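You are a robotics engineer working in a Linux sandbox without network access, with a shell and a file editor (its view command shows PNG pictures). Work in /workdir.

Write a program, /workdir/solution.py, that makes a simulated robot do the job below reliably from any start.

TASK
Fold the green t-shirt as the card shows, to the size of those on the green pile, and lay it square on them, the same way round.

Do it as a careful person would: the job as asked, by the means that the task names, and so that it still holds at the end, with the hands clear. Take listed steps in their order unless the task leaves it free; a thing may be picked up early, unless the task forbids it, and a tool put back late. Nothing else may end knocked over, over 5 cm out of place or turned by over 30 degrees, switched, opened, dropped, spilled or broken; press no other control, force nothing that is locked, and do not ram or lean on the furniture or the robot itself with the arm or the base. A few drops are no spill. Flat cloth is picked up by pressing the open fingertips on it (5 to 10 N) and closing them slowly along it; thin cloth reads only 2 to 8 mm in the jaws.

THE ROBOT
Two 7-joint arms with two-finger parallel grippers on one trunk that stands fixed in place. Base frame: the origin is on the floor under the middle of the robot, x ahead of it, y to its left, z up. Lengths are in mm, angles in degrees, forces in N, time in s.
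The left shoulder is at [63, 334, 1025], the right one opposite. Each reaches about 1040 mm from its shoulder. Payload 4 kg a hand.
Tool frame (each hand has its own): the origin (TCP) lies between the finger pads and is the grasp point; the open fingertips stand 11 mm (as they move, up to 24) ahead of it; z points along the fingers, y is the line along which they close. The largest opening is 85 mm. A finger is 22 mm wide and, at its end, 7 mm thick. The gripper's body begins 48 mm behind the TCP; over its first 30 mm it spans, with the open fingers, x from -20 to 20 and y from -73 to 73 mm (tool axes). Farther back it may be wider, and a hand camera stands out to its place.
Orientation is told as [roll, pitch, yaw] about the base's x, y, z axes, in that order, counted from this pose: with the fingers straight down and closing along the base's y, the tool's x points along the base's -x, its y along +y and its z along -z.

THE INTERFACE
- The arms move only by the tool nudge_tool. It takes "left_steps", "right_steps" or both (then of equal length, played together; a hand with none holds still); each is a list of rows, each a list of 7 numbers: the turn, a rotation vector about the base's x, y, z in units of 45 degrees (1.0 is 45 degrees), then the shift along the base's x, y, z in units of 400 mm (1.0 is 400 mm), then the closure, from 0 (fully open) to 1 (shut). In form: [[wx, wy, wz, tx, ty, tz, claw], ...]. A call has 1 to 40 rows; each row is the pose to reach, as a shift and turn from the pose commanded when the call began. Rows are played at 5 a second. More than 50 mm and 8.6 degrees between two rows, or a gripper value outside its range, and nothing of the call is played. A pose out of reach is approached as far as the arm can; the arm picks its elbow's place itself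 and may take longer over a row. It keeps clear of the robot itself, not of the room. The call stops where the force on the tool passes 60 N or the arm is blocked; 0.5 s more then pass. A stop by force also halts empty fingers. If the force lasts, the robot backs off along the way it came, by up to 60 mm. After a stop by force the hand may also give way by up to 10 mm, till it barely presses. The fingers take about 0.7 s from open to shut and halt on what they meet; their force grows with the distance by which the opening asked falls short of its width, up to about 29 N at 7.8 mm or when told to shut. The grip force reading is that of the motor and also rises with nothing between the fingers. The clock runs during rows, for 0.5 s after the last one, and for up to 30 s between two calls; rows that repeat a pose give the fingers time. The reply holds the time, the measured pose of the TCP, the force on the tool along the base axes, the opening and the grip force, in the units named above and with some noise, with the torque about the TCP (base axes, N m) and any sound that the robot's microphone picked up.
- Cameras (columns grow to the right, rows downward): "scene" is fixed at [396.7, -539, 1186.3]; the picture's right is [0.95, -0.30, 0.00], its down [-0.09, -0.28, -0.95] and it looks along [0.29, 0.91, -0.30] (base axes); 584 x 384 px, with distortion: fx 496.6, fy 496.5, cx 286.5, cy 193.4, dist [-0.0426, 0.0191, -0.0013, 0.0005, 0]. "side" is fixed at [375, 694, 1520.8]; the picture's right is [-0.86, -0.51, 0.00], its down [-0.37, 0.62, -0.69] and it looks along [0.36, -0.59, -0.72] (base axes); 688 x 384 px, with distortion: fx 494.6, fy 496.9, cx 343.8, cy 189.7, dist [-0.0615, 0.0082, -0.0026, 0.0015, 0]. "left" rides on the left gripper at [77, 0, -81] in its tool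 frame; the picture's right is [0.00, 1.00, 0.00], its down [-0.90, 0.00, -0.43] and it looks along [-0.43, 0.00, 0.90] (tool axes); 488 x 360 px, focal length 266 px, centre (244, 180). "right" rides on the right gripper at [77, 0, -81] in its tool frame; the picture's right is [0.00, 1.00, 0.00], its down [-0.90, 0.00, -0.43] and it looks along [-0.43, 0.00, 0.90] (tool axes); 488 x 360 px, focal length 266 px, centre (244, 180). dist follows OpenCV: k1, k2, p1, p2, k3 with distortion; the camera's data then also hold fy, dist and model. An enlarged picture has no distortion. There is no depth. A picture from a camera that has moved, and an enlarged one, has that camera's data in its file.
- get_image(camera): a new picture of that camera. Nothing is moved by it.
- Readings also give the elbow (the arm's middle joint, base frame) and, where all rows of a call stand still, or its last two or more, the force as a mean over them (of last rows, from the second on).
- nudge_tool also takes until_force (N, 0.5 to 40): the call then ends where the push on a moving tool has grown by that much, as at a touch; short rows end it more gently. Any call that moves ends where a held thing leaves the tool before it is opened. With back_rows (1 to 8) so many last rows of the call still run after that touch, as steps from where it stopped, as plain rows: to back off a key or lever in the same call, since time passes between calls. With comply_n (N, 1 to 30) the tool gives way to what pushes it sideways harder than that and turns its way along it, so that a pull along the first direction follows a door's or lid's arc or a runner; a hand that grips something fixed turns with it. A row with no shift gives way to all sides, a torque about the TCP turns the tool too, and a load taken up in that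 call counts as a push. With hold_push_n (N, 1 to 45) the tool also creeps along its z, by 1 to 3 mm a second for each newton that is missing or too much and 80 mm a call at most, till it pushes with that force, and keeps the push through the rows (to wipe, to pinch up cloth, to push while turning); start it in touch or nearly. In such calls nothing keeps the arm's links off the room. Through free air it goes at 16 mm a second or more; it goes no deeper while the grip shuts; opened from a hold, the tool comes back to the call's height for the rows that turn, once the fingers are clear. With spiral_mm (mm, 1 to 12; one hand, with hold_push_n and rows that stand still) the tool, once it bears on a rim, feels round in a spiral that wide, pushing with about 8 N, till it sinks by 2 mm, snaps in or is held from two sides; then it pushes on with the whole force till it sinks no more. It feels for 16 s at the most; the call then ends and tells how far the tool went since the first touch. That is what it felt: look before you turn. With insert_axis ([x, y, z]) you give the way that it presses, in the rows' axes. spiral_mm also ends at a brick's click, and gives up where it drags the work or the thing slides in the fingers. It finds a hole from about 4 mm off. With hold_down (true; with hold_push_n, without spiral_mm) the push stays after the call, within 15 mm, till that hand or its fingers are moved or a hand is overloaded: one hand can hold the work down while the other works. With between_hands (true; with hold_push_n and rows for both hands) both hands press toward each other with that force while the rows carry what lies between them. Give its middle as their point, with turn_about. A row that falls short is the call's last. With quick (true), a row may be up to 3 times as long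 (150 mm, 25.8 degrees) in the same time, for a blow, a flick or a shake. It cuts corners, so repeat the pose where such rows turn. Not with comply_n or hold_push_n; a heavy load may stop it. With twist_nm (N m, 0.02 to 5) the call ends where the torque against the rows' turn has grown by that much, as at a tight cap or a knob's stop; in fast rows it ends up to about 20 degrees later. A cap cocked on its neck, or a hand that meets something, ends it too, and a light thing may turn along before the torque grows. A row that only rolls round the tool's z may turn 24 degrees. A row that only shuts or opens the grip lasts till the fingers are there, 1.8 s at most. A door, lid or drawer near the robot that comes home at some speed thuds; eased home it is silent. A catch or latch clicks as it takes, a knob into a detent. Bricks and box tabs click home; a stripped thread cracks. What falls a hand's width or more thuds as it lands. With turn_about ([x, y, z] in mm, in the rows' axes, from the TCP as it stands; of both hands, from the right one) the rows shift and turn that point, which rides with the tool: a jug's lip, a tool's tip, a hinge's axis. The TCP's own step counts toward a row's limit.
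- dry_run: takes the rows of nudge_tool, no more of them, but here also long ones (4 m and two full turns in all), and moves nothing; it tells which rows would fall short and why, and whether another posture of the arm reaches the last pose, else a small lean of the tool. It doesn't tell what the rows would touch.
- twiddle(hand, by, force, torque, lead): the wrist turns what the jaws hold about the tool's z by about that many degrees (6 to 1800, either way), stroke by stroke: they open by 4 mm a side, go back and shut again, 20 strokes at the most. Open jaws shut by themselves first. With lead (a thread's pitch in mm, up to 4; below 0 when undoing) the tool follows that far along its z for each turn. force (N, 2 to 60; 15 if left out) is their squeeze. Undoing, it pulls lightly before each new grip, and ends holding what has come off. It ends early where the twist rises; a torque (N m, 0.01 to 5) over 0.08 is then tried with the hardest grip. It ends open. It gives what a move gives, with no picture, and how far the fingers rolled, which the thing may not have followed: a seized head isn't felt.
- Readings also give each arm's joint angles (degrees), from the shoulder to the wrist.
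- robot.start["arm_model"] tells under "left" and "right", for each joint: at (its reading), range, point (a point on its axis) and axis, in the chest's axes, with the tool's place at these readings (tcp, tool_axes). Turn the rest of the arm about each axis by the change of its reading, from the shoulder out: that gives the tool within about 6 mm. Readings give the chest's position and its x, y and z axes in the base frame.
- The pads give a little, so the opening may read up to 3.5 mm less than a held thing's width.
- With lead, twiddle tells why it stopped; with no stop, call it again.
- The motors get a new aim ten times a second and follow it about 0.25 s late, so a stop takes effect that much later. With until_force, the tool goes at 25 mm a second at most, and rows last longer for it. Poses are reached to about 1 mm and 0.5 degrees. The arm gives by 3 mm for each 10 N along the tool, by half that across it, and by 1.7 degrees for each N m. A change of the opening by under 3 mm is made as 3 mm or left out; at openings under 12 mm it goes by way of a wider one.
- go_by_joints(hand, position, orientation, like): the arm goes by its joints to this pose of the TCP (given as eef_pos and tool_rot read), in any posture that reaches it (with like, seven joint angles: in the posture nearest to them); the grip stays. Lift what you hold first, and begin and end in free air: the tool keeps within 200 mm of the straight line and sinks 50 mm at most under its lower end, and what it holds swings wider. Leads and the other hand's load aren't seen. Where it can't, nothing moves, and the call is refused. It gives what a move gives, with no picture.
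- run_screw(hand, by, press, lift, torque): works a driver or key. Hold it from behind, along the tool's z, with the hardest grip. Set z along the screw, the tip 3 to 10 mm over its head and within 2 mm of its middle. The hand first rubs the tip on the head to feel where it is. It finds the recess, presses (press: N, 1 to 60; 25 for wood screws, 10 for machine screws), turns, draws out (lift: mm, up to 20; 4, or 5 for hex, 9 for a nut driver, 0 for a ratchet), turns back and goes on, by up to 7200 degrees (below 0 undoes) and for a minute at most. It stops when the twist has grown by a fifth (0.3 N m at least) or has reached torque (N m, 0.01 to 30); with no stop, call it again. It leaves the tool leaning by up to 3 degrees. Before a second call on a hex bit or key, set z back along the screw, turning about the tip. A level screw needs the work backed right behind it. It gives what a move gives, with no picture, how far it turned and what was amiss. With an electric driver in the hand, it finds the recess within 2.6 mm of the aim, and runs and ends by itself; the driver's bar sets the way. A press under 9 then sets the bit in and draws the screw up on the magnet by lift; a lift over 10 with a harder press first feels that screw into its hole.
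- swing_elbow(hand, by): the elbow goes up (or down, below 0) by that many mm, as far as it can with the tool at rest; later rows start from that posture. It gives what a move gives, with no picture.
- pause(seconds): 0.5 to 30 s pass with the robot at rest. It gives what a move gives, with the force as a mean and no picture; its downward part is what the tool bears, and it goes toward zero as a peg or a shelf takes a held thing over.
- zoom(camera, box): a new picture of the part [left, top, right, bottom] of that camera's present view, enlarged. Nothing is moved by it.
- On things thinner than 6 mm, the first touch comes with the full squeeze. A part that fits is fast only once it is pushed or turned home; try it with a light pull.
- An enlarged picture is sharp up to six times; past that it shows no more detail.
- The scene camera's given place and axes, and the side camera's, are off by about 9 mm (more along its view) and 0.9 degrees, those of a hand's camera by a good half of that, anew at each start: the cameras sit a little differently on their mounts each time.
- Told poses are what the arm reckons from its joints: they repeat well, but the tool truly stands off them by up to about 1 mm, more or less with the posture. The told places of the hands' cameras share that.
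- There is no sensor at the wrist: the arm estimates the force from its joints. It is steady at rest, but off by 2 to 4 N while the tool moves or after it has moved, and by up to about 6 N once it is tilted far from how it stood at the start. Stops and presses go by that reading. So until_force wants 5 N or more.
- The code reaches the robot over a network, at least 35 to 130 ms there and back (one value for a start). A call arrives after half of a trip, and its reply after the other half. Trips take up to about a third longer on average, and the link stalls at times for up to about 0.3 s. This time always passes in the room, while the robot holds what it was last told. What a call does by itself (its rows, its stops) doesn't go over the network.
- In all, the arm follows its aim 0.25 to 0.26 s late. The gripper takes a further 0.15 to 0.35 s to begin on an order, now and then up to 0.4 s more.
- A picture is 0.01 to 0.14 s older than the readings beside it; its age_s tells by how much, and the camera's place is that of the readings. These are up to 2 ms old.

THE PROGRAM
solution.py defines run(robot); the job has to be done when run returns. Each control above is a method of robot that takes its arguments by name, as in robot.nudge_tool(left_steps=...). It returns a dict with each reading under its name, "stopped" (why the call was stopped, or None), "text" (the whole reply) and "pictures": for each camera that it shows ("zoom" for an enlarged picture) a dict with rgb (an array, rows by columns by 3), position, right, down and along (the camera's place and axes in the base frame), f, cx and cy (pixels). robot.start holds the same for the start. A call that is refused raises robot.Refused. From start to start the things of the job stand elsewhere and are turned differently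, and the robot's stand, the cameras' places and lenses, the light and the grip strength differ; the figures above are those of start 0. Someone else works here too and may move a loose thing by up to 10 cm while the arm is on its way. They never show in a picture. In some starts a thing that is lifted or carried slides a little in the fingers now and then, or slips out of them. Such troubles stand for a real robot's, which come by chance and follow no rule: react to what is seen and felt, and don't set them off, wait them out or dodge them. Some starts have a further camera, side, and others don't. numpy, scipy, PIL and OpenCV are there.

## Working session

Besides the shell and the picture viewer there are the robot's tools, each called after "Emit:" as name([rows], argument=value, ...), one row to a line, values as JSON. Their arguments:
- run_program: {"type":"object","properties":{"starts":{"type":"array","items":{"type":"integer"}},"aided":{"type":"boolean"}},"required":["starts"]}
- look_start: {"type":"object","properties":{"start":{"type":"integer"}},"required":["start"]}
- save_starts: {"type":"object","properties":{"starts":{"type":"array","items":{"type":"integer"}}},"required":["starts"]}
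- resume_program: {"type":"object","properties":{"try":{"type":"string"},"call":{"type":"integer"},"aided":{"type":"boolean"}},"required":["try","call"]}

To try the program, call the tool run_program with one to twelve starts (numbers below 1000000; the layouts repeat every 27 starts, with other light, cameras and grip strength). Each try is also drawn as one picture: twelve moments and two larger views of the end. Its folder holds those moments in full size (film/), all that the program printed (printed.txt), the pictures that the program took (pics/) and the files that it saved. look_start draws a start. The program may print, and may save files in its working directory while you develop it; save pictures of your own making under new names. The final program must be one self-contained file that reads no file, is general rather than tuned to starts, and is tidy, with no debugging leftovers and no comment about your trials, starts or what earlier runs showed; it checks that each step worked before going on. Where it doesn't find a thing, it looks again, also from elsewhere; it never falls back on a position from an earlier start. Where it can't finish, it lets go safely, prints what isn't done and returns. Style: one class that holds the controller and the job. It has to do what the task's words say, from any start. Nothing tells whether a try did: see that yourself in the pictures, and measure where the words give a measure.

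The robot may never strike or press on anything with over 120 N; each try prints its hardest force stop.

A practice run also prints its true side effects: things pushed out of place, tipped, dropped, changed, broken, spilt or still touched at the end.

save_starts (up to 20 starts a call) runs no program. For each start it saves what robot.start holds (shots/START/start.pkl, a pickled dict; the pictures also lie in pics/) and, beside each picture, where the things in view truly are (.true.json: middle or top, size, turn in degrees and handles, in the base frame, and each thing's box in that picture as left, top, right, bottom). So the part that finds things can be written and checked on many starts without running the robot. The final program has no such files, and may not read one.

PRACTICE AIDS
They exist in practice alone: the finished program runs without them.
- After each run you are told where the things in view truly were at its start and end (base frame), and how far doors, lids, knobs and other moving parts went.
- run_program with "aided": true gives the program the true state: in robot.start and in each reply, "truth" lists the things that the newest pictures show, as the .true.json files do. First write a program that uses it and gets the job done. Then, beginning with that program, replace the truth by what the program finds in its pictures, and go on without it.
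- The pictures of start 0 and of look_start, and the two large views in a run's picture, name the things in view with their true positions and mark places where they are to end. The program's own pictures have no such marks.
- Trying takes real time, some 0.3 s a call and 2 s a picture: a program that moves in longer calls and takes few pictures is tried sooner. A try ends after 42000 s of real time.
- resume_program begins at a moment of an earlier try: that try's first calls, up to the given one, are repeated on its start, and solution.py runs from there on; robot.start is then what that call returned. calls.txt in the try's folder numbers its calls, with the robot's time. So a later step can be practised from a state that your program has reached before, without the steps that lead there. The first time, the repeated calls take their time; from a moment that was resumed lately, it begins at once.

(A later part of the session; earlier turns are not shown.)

```bash
cd /workdir; ls; ls runs | tail -30; cat solution.py
```

```text
dev
pics
runs
shots
solution.py
start0
012_start5
012_start6
012_start7
012_start8
012_start9
013_start0
014_start12
014_start13
014_start14
014_start15
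014_start16
014_start17
014_start18
014_start19
014_start20
014_start21
014_start22
014_start23
015_start12
015_start13
015_start14
015_start15
015_start16
015_start17
015_start19
015_start22
015_start24
015_start25
015_start26
015_start7
import sys; sys.path.insert(0,'/workdir/dev')
from wrap import *
# HEM_ROLL WIPE HEM_WIPE TURN_OPEN TURN_WIPE TURN_JAW TURN_HEIGHT END_DEPTH
V=[(7,16,16,44,16,44,17,6),(7,28,0,24,28,34,17,6),(14,0,28,44,0,34,17,3),(7,16,28,24,28,44,10,3),
   (14,28,16,44,16,34,10,6),(7,0,0,30,20,34,22,3),(14,16,28,24,28,34,17,6),(7,28,28,44,16,34,17,3),
   (14,16,0,30,20,44,22,6),(7,16,16,30,20,28,14,3),(14,28,16,30,0,28,14,6),(7,0,28,24,28,28,20,3)]
def run(robot):
    s=Lenient(robot); s.cap=115; k=int(os.getcwd().split('start')[-1]); v=V[k%12]
    s.HEM_ROLL,s.WIPE,s.HEM_WIPE,s.TURN_OPEN,s.TURN_WIPE,s.TURN_JAW,s.TURN_HEIGHT,s.END_DEPTH=v; s.log('VARIANT',v); s.go()
```

```bash
cd /workdir; wc -l dev/core.py; sed -n 1,420p dev/core.py
```

```text
939 dev/core.py
"""Folds the green t-shirt as its card shows and lays it on the pile.

Lengths are in mm and angles in degrees. A hand's pose is
[x, y, height, heading, tilt_x, tilt_y, opening]: the place of the fingertips
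over the table, the direction of the ridge that they pinch up, the way they
lean, and the opening asked. A step that fails raises RuntimeError.
"""
import cv2
import numpy as np
from scipy.optimize import least_squares
from scipy.spatial import cKDTree
from scipy.spatial.transform import Rotation

HANDS = ("left", "right")
SHOULDER = {"left": np.array([63.0, 334, 1025]), "right": np.array([63.0, -334, 1025])}
REACH = 706       # shoulder to wrist, with the elbow a little bent
TOOL = 310        # wrist to TCP
TIP = 23.5        # TCP to the tips of nearly shut fingers
PARKED = {"left": [480, 620, 300, 10, 15, 3, 85], "right": [420, -430, 290, 0, 15, 0, 85]}

# Top views: corner, size in pixels and mm a pixel.
CORNER, SIZE, STEP = np.array([400.0, -420]), (470, 840), 1.5

# One side of the spread shirt: u runs from the middle to the sleeve, v from the neck to the hem.
NECK = [(-52, 0), (-25, 10), (0, 13), (25, 10), (52, 0)]
SHOULDER_SEAM, SLEEVE_TIP, CUFF_END, ARMPIT = (137, 38), (253, 105), (200, 182), (162, 168)
HEM_CORNER = (158, 420)
PATTERN = {
    "neck": NECK + [SHOULDER_SEAM],
    "sleeve": [SHOULDER_SEAM, SLEEVE_TIP, CUFF_END, ARMPIT],
    "side": [ARMPIT, HEM_CORNER],
    "hem": [HEM_CORNER, (-50, HEM_CORNER[1])],
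}


def unit(degrees):
    return np.array([np.cos(np.radians(degrees)), np.sin(np.radians(degrees))])


def bearing(vector):
    return np.degrees(np.arctan2(vector[1], vector[0]))


def normed(vector):
    return vector / np.linalg.norm(vector, axis=-1, keepdims=True)


def turning(degrees):
    return np.column_stack([unit(degrees), unit(degrees + 90)])


def nearest_turn(angle, to, period=360):
    """The angle, give or take whole periods, that lies nearest to another."""
    return to + (angle - to + period / 2) % period - period / 2


def disc(radius):
    return cv2.getStructuringElement(cv2.MORPH_ELLIPSE, (2 * round(radius / STEP) + 1,) * 2)


def points_of(mask):
    return np.argwhere(mask)[:, ::-1] * STEP + CORNER


class ShirtFolder:
    JAW = 26              # openings for pinching up a side, the hem and the last fold
    HEM_JAW = 32
    TURN_JAW = 44
    HEM_ROLL = 7
    SKEW = 12             # the shirt is spread this much askew, its collar farther off
    DRAG_FROM = 230
    DROP = 70
    SIDE_LOOP = 6         # length that the bend of a fold takes up
    SPRING = (4, 4)       # what the packet gains in length and width as it is turned over
    LAYER = 3
    SHORT = 5
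    END_DEPTH = 6
    HEM_LOOP = 0
    HEM_WIPE = 16
    TURN_HEIGHT = 17
    WIPE = 16
    TURN_OPEN = 44
    TURN_WIPE = 16
    TURN_TILT = 25
    FRICTION = 0.7        # of cloth on the table
    PATIENCE = 800        # seconds after which a poor fold is no longer done again
    TIME_LIMIT = 1300

    def __init__(self, robot):
        self.robot = robot
        self.reply = robot.start
        self.table = 740.0
        self.mount = np.zeros(6)
        self.pose = {hand: np.array([0, 0, 0, 0, 0, 0, 85.0]) for hand in HANDS}
        self.pile = self.pile_top = self.edge = self.blocked = None
        self.stage = "unprepared"     # what was last done to the shirt
        self.misses = 0               # how often stretching has shown nothing to go by
        self.collar = None            # the way its collar points once the sides are in

    # ------------------------------------------------------------ arms

    @staticmethod
    def tool_axes(poses):
        poses = np.atleast_2d(poses)
        tilt = np.column_stack([poses[:, 5], -poses[:, 4], 0 * poses[:, 0]])
        spin = poses[:, 3:4] * [0, 0, 1]
        turn = Rotation.from_rotvec(tilt, degrees=True) * Rotation.from_rotvec(spin, degrees=True)
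        return turn.as_matrix() * [1, -1, -1]

    def tcp(self, poses):
        """Where the TCP stands when the lowest part of the fingertips is at the pose."""
        poses = np.atleast_2d(poses)
        axes = self.tool_axes(poses)
        rise = axes[:, 2, 0]
        place = poses[:, :3] - TIP * axes[:, :, 2]
        place[:, :2] += 11 * np.clip(rise / 0.35, -1, 1)[:, None] * axes[:, :2, 0]
        place[:, 2] += self.table + 11 * abs(rise) + (poses[:, 6] / 2 + 3) * abs(axes[:, 2, 1])
        return place

    def reaches(self, hand, poses):
        wrist = self.tcp(poses) - TOOL * self.tool_axes(poses)[:, :, 2]
        return np.linalg.norm(wrist - SHOULDER[hand], axis=1) <= REACH

    def within_reach(self, hand, poses):
        """The poses, with the fingers leaning away from the shoulder as far as is needed."""
        poses = np.array(poses)
        lean = np.zeros_like(poses)
        most = np.clip(62 + poses[:, 2] / 8, 0, 85) - np.linalg.norm(poses[:, 4:6], axis=1)
        lean[:, 4:6] = most.clip(0)[:, None] * normed(poses[:, :2] - SHOULDER[hand][:2])
        lean[self.reaches(hand, poses)] = 0
        for _ in range(8):
            lean /= 2
            poses += lean * ~self.reaches(hand, poses + lean)[:, None]
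        return poses + lean

    @staticmethod
    def outward(hand, point):
        return bearing(point[:2] - SHOULDER[hand][:2])

    def at(self, hand, point=None, height=None, heading=None, tilt=None, opening=None):
        """The hand's present pose, with the given parts changed."""
        pose = self.pose[hand].copy()
        for part, value in ((slice(2), point), (2, height), (3, heading), (slice(4, 6), tilt), (6, opening)):
            if value is not None:
                pose[part] = value
        return pose

    def read_poses(self):
        for hand, pose in self.pose.items():
            turn = Rotation.from_euler("xyz", self.reply[hand + "_tool_rot"], degrees=True)
            axes = turn.as_matrix() * [-1, 1, -1]
            along = axes[:, 2]
            lean = np.degrees(np.arccos(np.clip(-along[2], -1, 1)))
            pose[4:6] = lean * unit(bearing(along))
            level = self.tool_axes(pose)[0].T @ axes
            pose[3] -= bearing(level[:, 0])
            pose[:3] += self.reply[hand + "_eef_pos"] - self.tcp(pose)[0]

    def play(self, rows, **options):
        """Plays rows of poses; tells why they were stopped, or None."""
        done, total = 0, len(next(iter(rows.values())))
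        while done < total:
            steps, count = {}, 40
            for hand, poses in rows.items():
                poses, now = np.array(poses[done:done + 40]), self.pose[hand]
                turns = Rotation.from_matrix(self.tool_axes(poses) @ self.tool_axes(now)[0].T)
                steps[hand] = np.column_stack([turns.as_rotvec(degrees=True) / 45,
                                               (self.tcp(poses) - self.tcp(now)) / 400,
                                               np.clip(1 - poses[:, 6] / 85, 0, 1)])
                count = min(count, len(poses), *np.flatnonzero(turns.magnitude() > 2.9))
            self.reply = self.robot.nudge_tool(
                **{hand + "_steps": steps[hand][:count].tolist() for hand in rows}, **options)
            done += count
            for hand in rows:
                self.pose[hand] = np.array(rows[hand][done - 1])
            self.read_poses()
            if self.reply["stopped"]:
                return self.reply["stopped"]
            if any(np.linalg.norm(self.pose[hand][:2] - rows[hand][done - 1][:2]) > 25 for hand in rows):
                return "a hand fell short of its way"
        return None

    def move(self, ways, speed=235, rest=0, **options):
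        """Takes the hands through their poses, in step with each other."""
        ways = {hand: np.vstack([self.pose[hand], way]) for hand, way in ways.items()}
        rows = {hand: [] for hand in ways}
        share = np.linspace(0, 1, 25)
        for leg in range(len(next(iter(ways.values()))) - 1):
            paths, cost = {}, np.full(len(share) - 1, 1e-6)
            for hand, way in ways.items():
                path = self.within_reach(hand, way[leg] + share[:, None] * (way[leg + 1] - way[leg]))
                if leg == 0:
                    path[0] = way[0]
                axes = self.tool_axes(path)
                turn = Rotation.from_matrix(axes[1:] @ axes[:-1].transpose(0, 2, 1)).magnitude()
                shift = np.linalg.norm(np.diff(self.tcp(path), axis=0), axis=1)
                cost = np.maximum(cost, np.maximum(np.degrees(turn) / 8.2, shift * 5 / speed))
                paths[hand] = path
            cost = np.r_[0, np.cumsum(cost)]
            marks = np.linspace(0, cost[-1], int(np.ceil(cost[-1])) + 1)[1:]
            for hand, path in paths.items():
                rows[hand] += list(np.column_stack([np.interp(marks, cost, part) for part in path.T]))
        stop = self.play({hand: row + row[-1:] * rest for hand, row in rows.items()}, **options)
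        if stop and "until_force" not in options:
            raise RuntimeError(stop)
        self.check_hold()
        return stop

    def check_hold(self):
        if any(self.pose[hand][6] == 0 and self.reply[hand + "_opening"] < 1 for hand in HANDS):
            raise RuntimeError("a hand holds no cloth")

    def level_pose(self, hand, point, heading, inward, opening, lean=0, roll=0):
        """A pose with both fingertips down, as near to the heading as the arm reaches.

        With a roll, the finger on the inward side stands a little higher.
        """
        outward = self.outward(hand, point)
        heading = nearest_turn(heading, outward, 180)
        for limit in (48, 57):
            for steered in np.linspace(heading, outward, 13):
                aside = roll * unit(steered + 90) * np.sign(unit(steered + 90) @ inward)
                poses = np.array([[*point, 50, steered, *(more * unit(steered) + aside), opening]
                                  for more in range(lean, limit)])
                good = self.reaches(hand, poses) & self.reaches(hand, poses * [1, 1, 0, 1, 1, 1, 1])
                if good.any():
                    return poses[good.argmax()]
        raise RuntimeError("the shirt lies out of reach")

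    def pinch(self, grips, opening, height, right_lean=0, roll=0):
        """Presses the open fingertips on the cloth, at about that height, and shuts them slowly along it.

        grips gives for each hand a point, a heading and the direction into the cloth.
        The finger on that side stays where it is, and the other one comes to it.
        """
        poses = {hand: self.level_pose(hand, *grip, opening, right_lean * (hand == "right"), roll)
                 for hand, grip in grips.items()}
        for rises, speed in (((120, 25), 235), ((0,), 70)):
            self.move({hand: [[*pose[:2], height + rise, *pose[3:]] for rise in rises]
                       for hand, pose in poses.items()}, speed)
        rows = {}
        for hand, (_, _, inward) in grips.items():
            now = self.pose[hand]
            closing = unit(now[3] + 90)
            sweep = (closing @ inward) * closing * opening / 2
            shut = np.clip((np.arange(13) - 3) / 6, 0, 1)     # the fingers follow a row later than the arm
            rows[hand] = [self.at(hand, now[:2] + shut[row] * sweep + 0.5 * (row % 2) * unit(now[3]),
                                  opening=opening * (1 - shut[row + 1])) for row in range(12)]
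        self.play(rows, hold_push_n=6, insert_axis=[0, 0, -1])
        self.check_hold()
        self.move({hand: self.at(hand, height=self.pose[hand][2] + 14) for hand in grips}, 70)

    def touch(self, point, height):
        """Feels down from a height with the left hand; gives the height of what it meets."""
        heading = self.outward("left", point)
        self.move({"left": [[*point, height + more, heading, 0, 0, 20] for more in (100, 0)]})
        if not self.move({"left": self.at("left", height=height - 75)}, until_force=6):
            raise RuntimeError("there is nothing to be felt")
        return self.pose["left"][2] + 0.3

    def release(self, wipes, opening=None):
        """Opens the hands, strokes the pinched edges flat along the given vectors and rises."""
        self.move({hand: self.at(hand, opening=opening or self.JAW) for hand in wipes}, rest=1)
        self.move({hand: [self.pose[hand] + [*(part * np.asarray(wipe, float)), rise, 0, 0, 0, 0]
                          for part, rise in ((0.5, 0), (1, 2), (1.2, 20), (1.2, 60))] for hand, wipe in wipes.items()})

    def withdraw(self, left):
        """Takes both hands up and away, the left one to where it looks."""
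        self.move({hand: [self.at(hand, height=max(self.pose[hand][2], 130)), goal]
                   for hand, goal in zip(HANDS, (left, PARKED["right"]))}, rest=1)

    def lay_along(self, hand, first, last):
        """Lifts what a hand holds until it hangs, and lays it on the table from one y to another."""
        way = [self.at(hand, height=self.pose[hand][2] + 60)]
        for share, height in ((0, 570), (0, 530), (0.33, 400), (0.57, 275), (0.8, 150), (1, 15)):
            point = np.array([self.edge + 140, first + share * (last - first)])
            heading = self.outward(hand, point)
            way.append([*point, height, heading, *(min(height / 13, 40) * unit(heading)), 0])
        self.stage = "heaped"
        self.move({hand: way})
        self.release({hand: (0, 0)}, 34)
        self.stage = "shaken"

    def back_off(self):
        """Shifts both hands up and toward their shoulders, without turning them."""
        steps = {hand: np.r_[-10 * unit(self.outward(hand, self.pose[hand])), 30, np.zeros(4)] for hand in HANDS}
        self.play({hand: [self.pose[hand] + row * steps[hand] for row in (1, 2, 3)] for hand in HANDS})

    def raise_arms(self):
        """Brings the arms into the posture that they work in."""
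        for hand, position, like in (("right", [430, -200, 1050], [20, 15, 0, 90, 0, 70, 0]),
                                     ("left", [503, 400, 1150], [0, 20, 0, 83, 0, 68, 0])):
            self.reply = self.robot.go_by_joints(hand=hand, position=position, orientation=[0, 0, 180], like=like)
        self.read_poses()

    def let_go(self):
        """Opens the hands; what one of them still holds up is first laid on the free table."""
        shut = [hand for hand in HANDS if self.pose[hand][6] == 0]
        holding = [hand for hand in shut if self.reply[hand + "_opening"] > 1 and self.pose[hand][2] > 30]
        if holding:
            hand, other = holding[0], HANDS[holding[0] == "left"]
            self.move({other: self.at(other, opening=50)}, rest=4)
            self.move({other: [self.at(other, height=max(self.pose[other][2], 130)), PARKED[other]]})
            self.move({hand: self.at(hand, height=max(self.pose[hand][2], 400))})
            self.lay_along(hand, 330, 600 if hand == "left" else 330)
        elif shut:
            self.release({hand: (0, 0) for hand in shut}, 50)

    # ------------------------------------------------------------ sight

    @staticmethod
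    def view_pose(x, y, height, heading, lean):
        return [x, y, height, heading, *(lean * unit(heading)), 85]

    def look(self, pose=None):
        if pose is not None:
            self.withdraw(pose)
        return self.robot.get_image(camera="left")["pictures"]["left"]

    @staticmethod
    def camera(picture, mount):
        """The hand camera's true axes and place, given how it sits on its mount."""
        axes = np.column_stack([picture["right"], picture["down"], picture["along"]])
        return axes @ Rotation.from_rotvec(mount[:3], degrees=True).as_matrix(), picture["position"] + axes @ mount[3:]

    def calibrate(self, pictures):
        """Finds the mount that makes the pictures agree."""
        sift, found, pairs = cv2.SIFT_create(500, contrastThreshold=0.02), [], []
        for picture in pictures:
            grey = cv2.cvtColor(np.ascontiguousarray(picture["rgb"]), cv2.COLOR_RGB2GRAY)
            spots, marks = sift.detectAndCompute(grey[:round(0.62 * len(grey))], None)
            rays = [[*((np.add(spot.pt, 0.25) - (picture["cx"], picture["cy"])) / picture["f"]), 1] for spot in spots]
            for other, (other_rays, other_marks) in enumerate(found):
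                if min(len(rays), len(other_rays)) > 1:
                    pairs += [(len(found), other, rays[best.queryIdx], other_rays[best.trainIdx])
                              for best, second in cv2.BFMatcher().knnMatch(marks, other_marks, k=2)
                              if best.distance < 0.75 * second.distance]
            found.append((rays, marks))
        if len(pairs) < 10:
            return
        first, second, ray, other_ray = map(np.array, zip(*pairs))

        def meet(mount):
            axes, places = map(np.array, zip(*(self.camera(picture, mount) for picture in pictures)))
            a, b = np.einsum("nij,nj->ni", axes[first], ray), np.einsum("nij,nj->ni", axes[second], other_ray)
            base, normal = places[second] - places[first], np.cross(a, b)
            square = (normal ** 2).sum(1)
            s, t = ((np.cross(base, way) * normal).sum(1) / square for way in (b, a))
            miss = (base * normal).sum(1) / np.sqrt(square) * pictures[0]["f"] / np.hypot(s, t)
            return miss, np.minimum(s, t)

        for limit in (10, 2, 1):
            miss, depth = meet(self.mount)
            keep = (abs(miss) < limit) & (depth > 150) & (depth < 1600)
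            self.mount = least_squares(lambda mount: np.r_[meet(mount)[0][keep], mount / [2, 2, 2, 20, 20, 20]],
                                       self.mount, loss="soft_l1", f_scale=0.3).x

    def colours(self, picture, height):
        """Masks of the green, the white and the bare table, as seen from straight above."""
        axes, place = self.camera(picture, self.mount)
        lens = [[picture["f"], 0, picture["cx"] - 0.5], [0, picture["f"], picture["cy"] - 0.5], [0, 0, 1]]
        plane = np.column_stack([[STEP, 0, 0], [0, STEP, 0], [*CORNER, self.table + height] - place])
        top = cv2.warpPerspective(np.asarray(picture["rgb"], np.float32) + 6, lens @ axes.T @ plane, SIZE,
                                  flags=cv2.INTER_LINEAR | cv2.WARP_INVERSE_MAP)
        seen = top.min(2) > 5
        red, green, blue = np.log(cv2.GaussianBlur(top, (0, 0), 0.8) + 0.1).transpose(2, 0, 1)
        greenness, blueness = green - red, blue - green
        bare = seen & (greenness < 0.15) & (blueness < -0.3)
        greenness -= np.median(greenness[bare])
        blueness -= np.median(blueness[bare])
        cloth = seen & (greenness > 0.27) & (blueness < 0.42)
        white = seen & ~cloth & (blueness > 0.28) & (green > np.median(green[bare]) - 0.35)
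        return cloth, white, seen & ~cloth & (blueness < 0.22)

    def garments(self, picture, height, without=None):
        """The green things that lie on the table, the largest first."""
        cloth, white, bare = self.colours(picture, height)
        if without is not None:
            cloth &= ~without
        count, labels, stats, _ = cv2.connectedComponentsWithStats(
            cv2.morphologyEx(cloth.astype(np.uint8), cv2.MORPH_OPEN, disc(1.5)))
        found = []
        for label in range(1, count):
            if stats[label, cv2.CC_STAT_AREA] * STEP ** 2 < 1500:
                continue
            mask = (labels == label).astype(np.uint8)
            if bare[cv2.dilate(mask, disc(12)) > cv2.dilate(mask, disc(6))].mean() < 0.2:
                continue
            hull = cv2.fillConvexPoly(np.zeros_like(mask), cv2.convexHull(cv2.findNonZero(mask)), 1)
            printed = cv2.morphologyEx(white & hull, cv2.MORPH_OPEN, disc(1.5))
            border = max(cv2.findContours(mask | cv2.dilate(printed, disc(1.5)), cv2.RETR_EXTERNAL,
                                          cv2.CHAIN_APPROX_NONE)[0], key=cv2.contourArea)
            cv2.fillPoly(mask, [border], 1)
            outline = border[::2, 0] * STEP + CORNER
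            tangent = np.roll(outline, -2, 0) - np.roll(outline, 2, 0) + 1e-6
            normals = normed(tangent[:, ::-1] * [1, -1]) * np.sign(cv2.contourArea(border, True))
            inside = points_of(mask)
            found.append({"mask": mask, "inside": inside, "centre": inside.mean(0), "area": len(inside) * STEP ** 2,
                          "outline": outline + normals * STEP / 2, "normals": normals,
                          "print": points_of(printed & mask)})
        return sorted(found, key=lambda garment: -garment["area"])

    @staticmethod
    def measure(garment, axis):
        """The rectangle of a folded garment whose collar points about along the axis."""
        outline, normals = garment["outline"], garment["normals"]
        for _ in range(3):
            across = turning(90) @ axis
            along, aside = outline @ axis, outline @ across
            middle = (along > along.min() + 15) & (along < along.max() - 30)
            sides = [middle & (normals @ across * side > 0.8) for side in (1, -1)]
            bottom = (normals @ axis < -0.8) & (along < along.mean())
            if min(part.sum() for part in (*sides, bottom)) < 8:
                return None
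            slope = np.mean([np.polyfit(along[side], aside[side], 1)[0] for side in sides])
            axis = normed(axis + slope * across)
        left, right = (np.median(aside[side]) for side in sides)
        top, foot = along.max(), np.median(along[bottom])
        box = {"axis": axis, "across": across, "width": left - right, "length": top - foot,
               "middle": axis * (top + foot) / 2 + across * (left + right) / 2,
```

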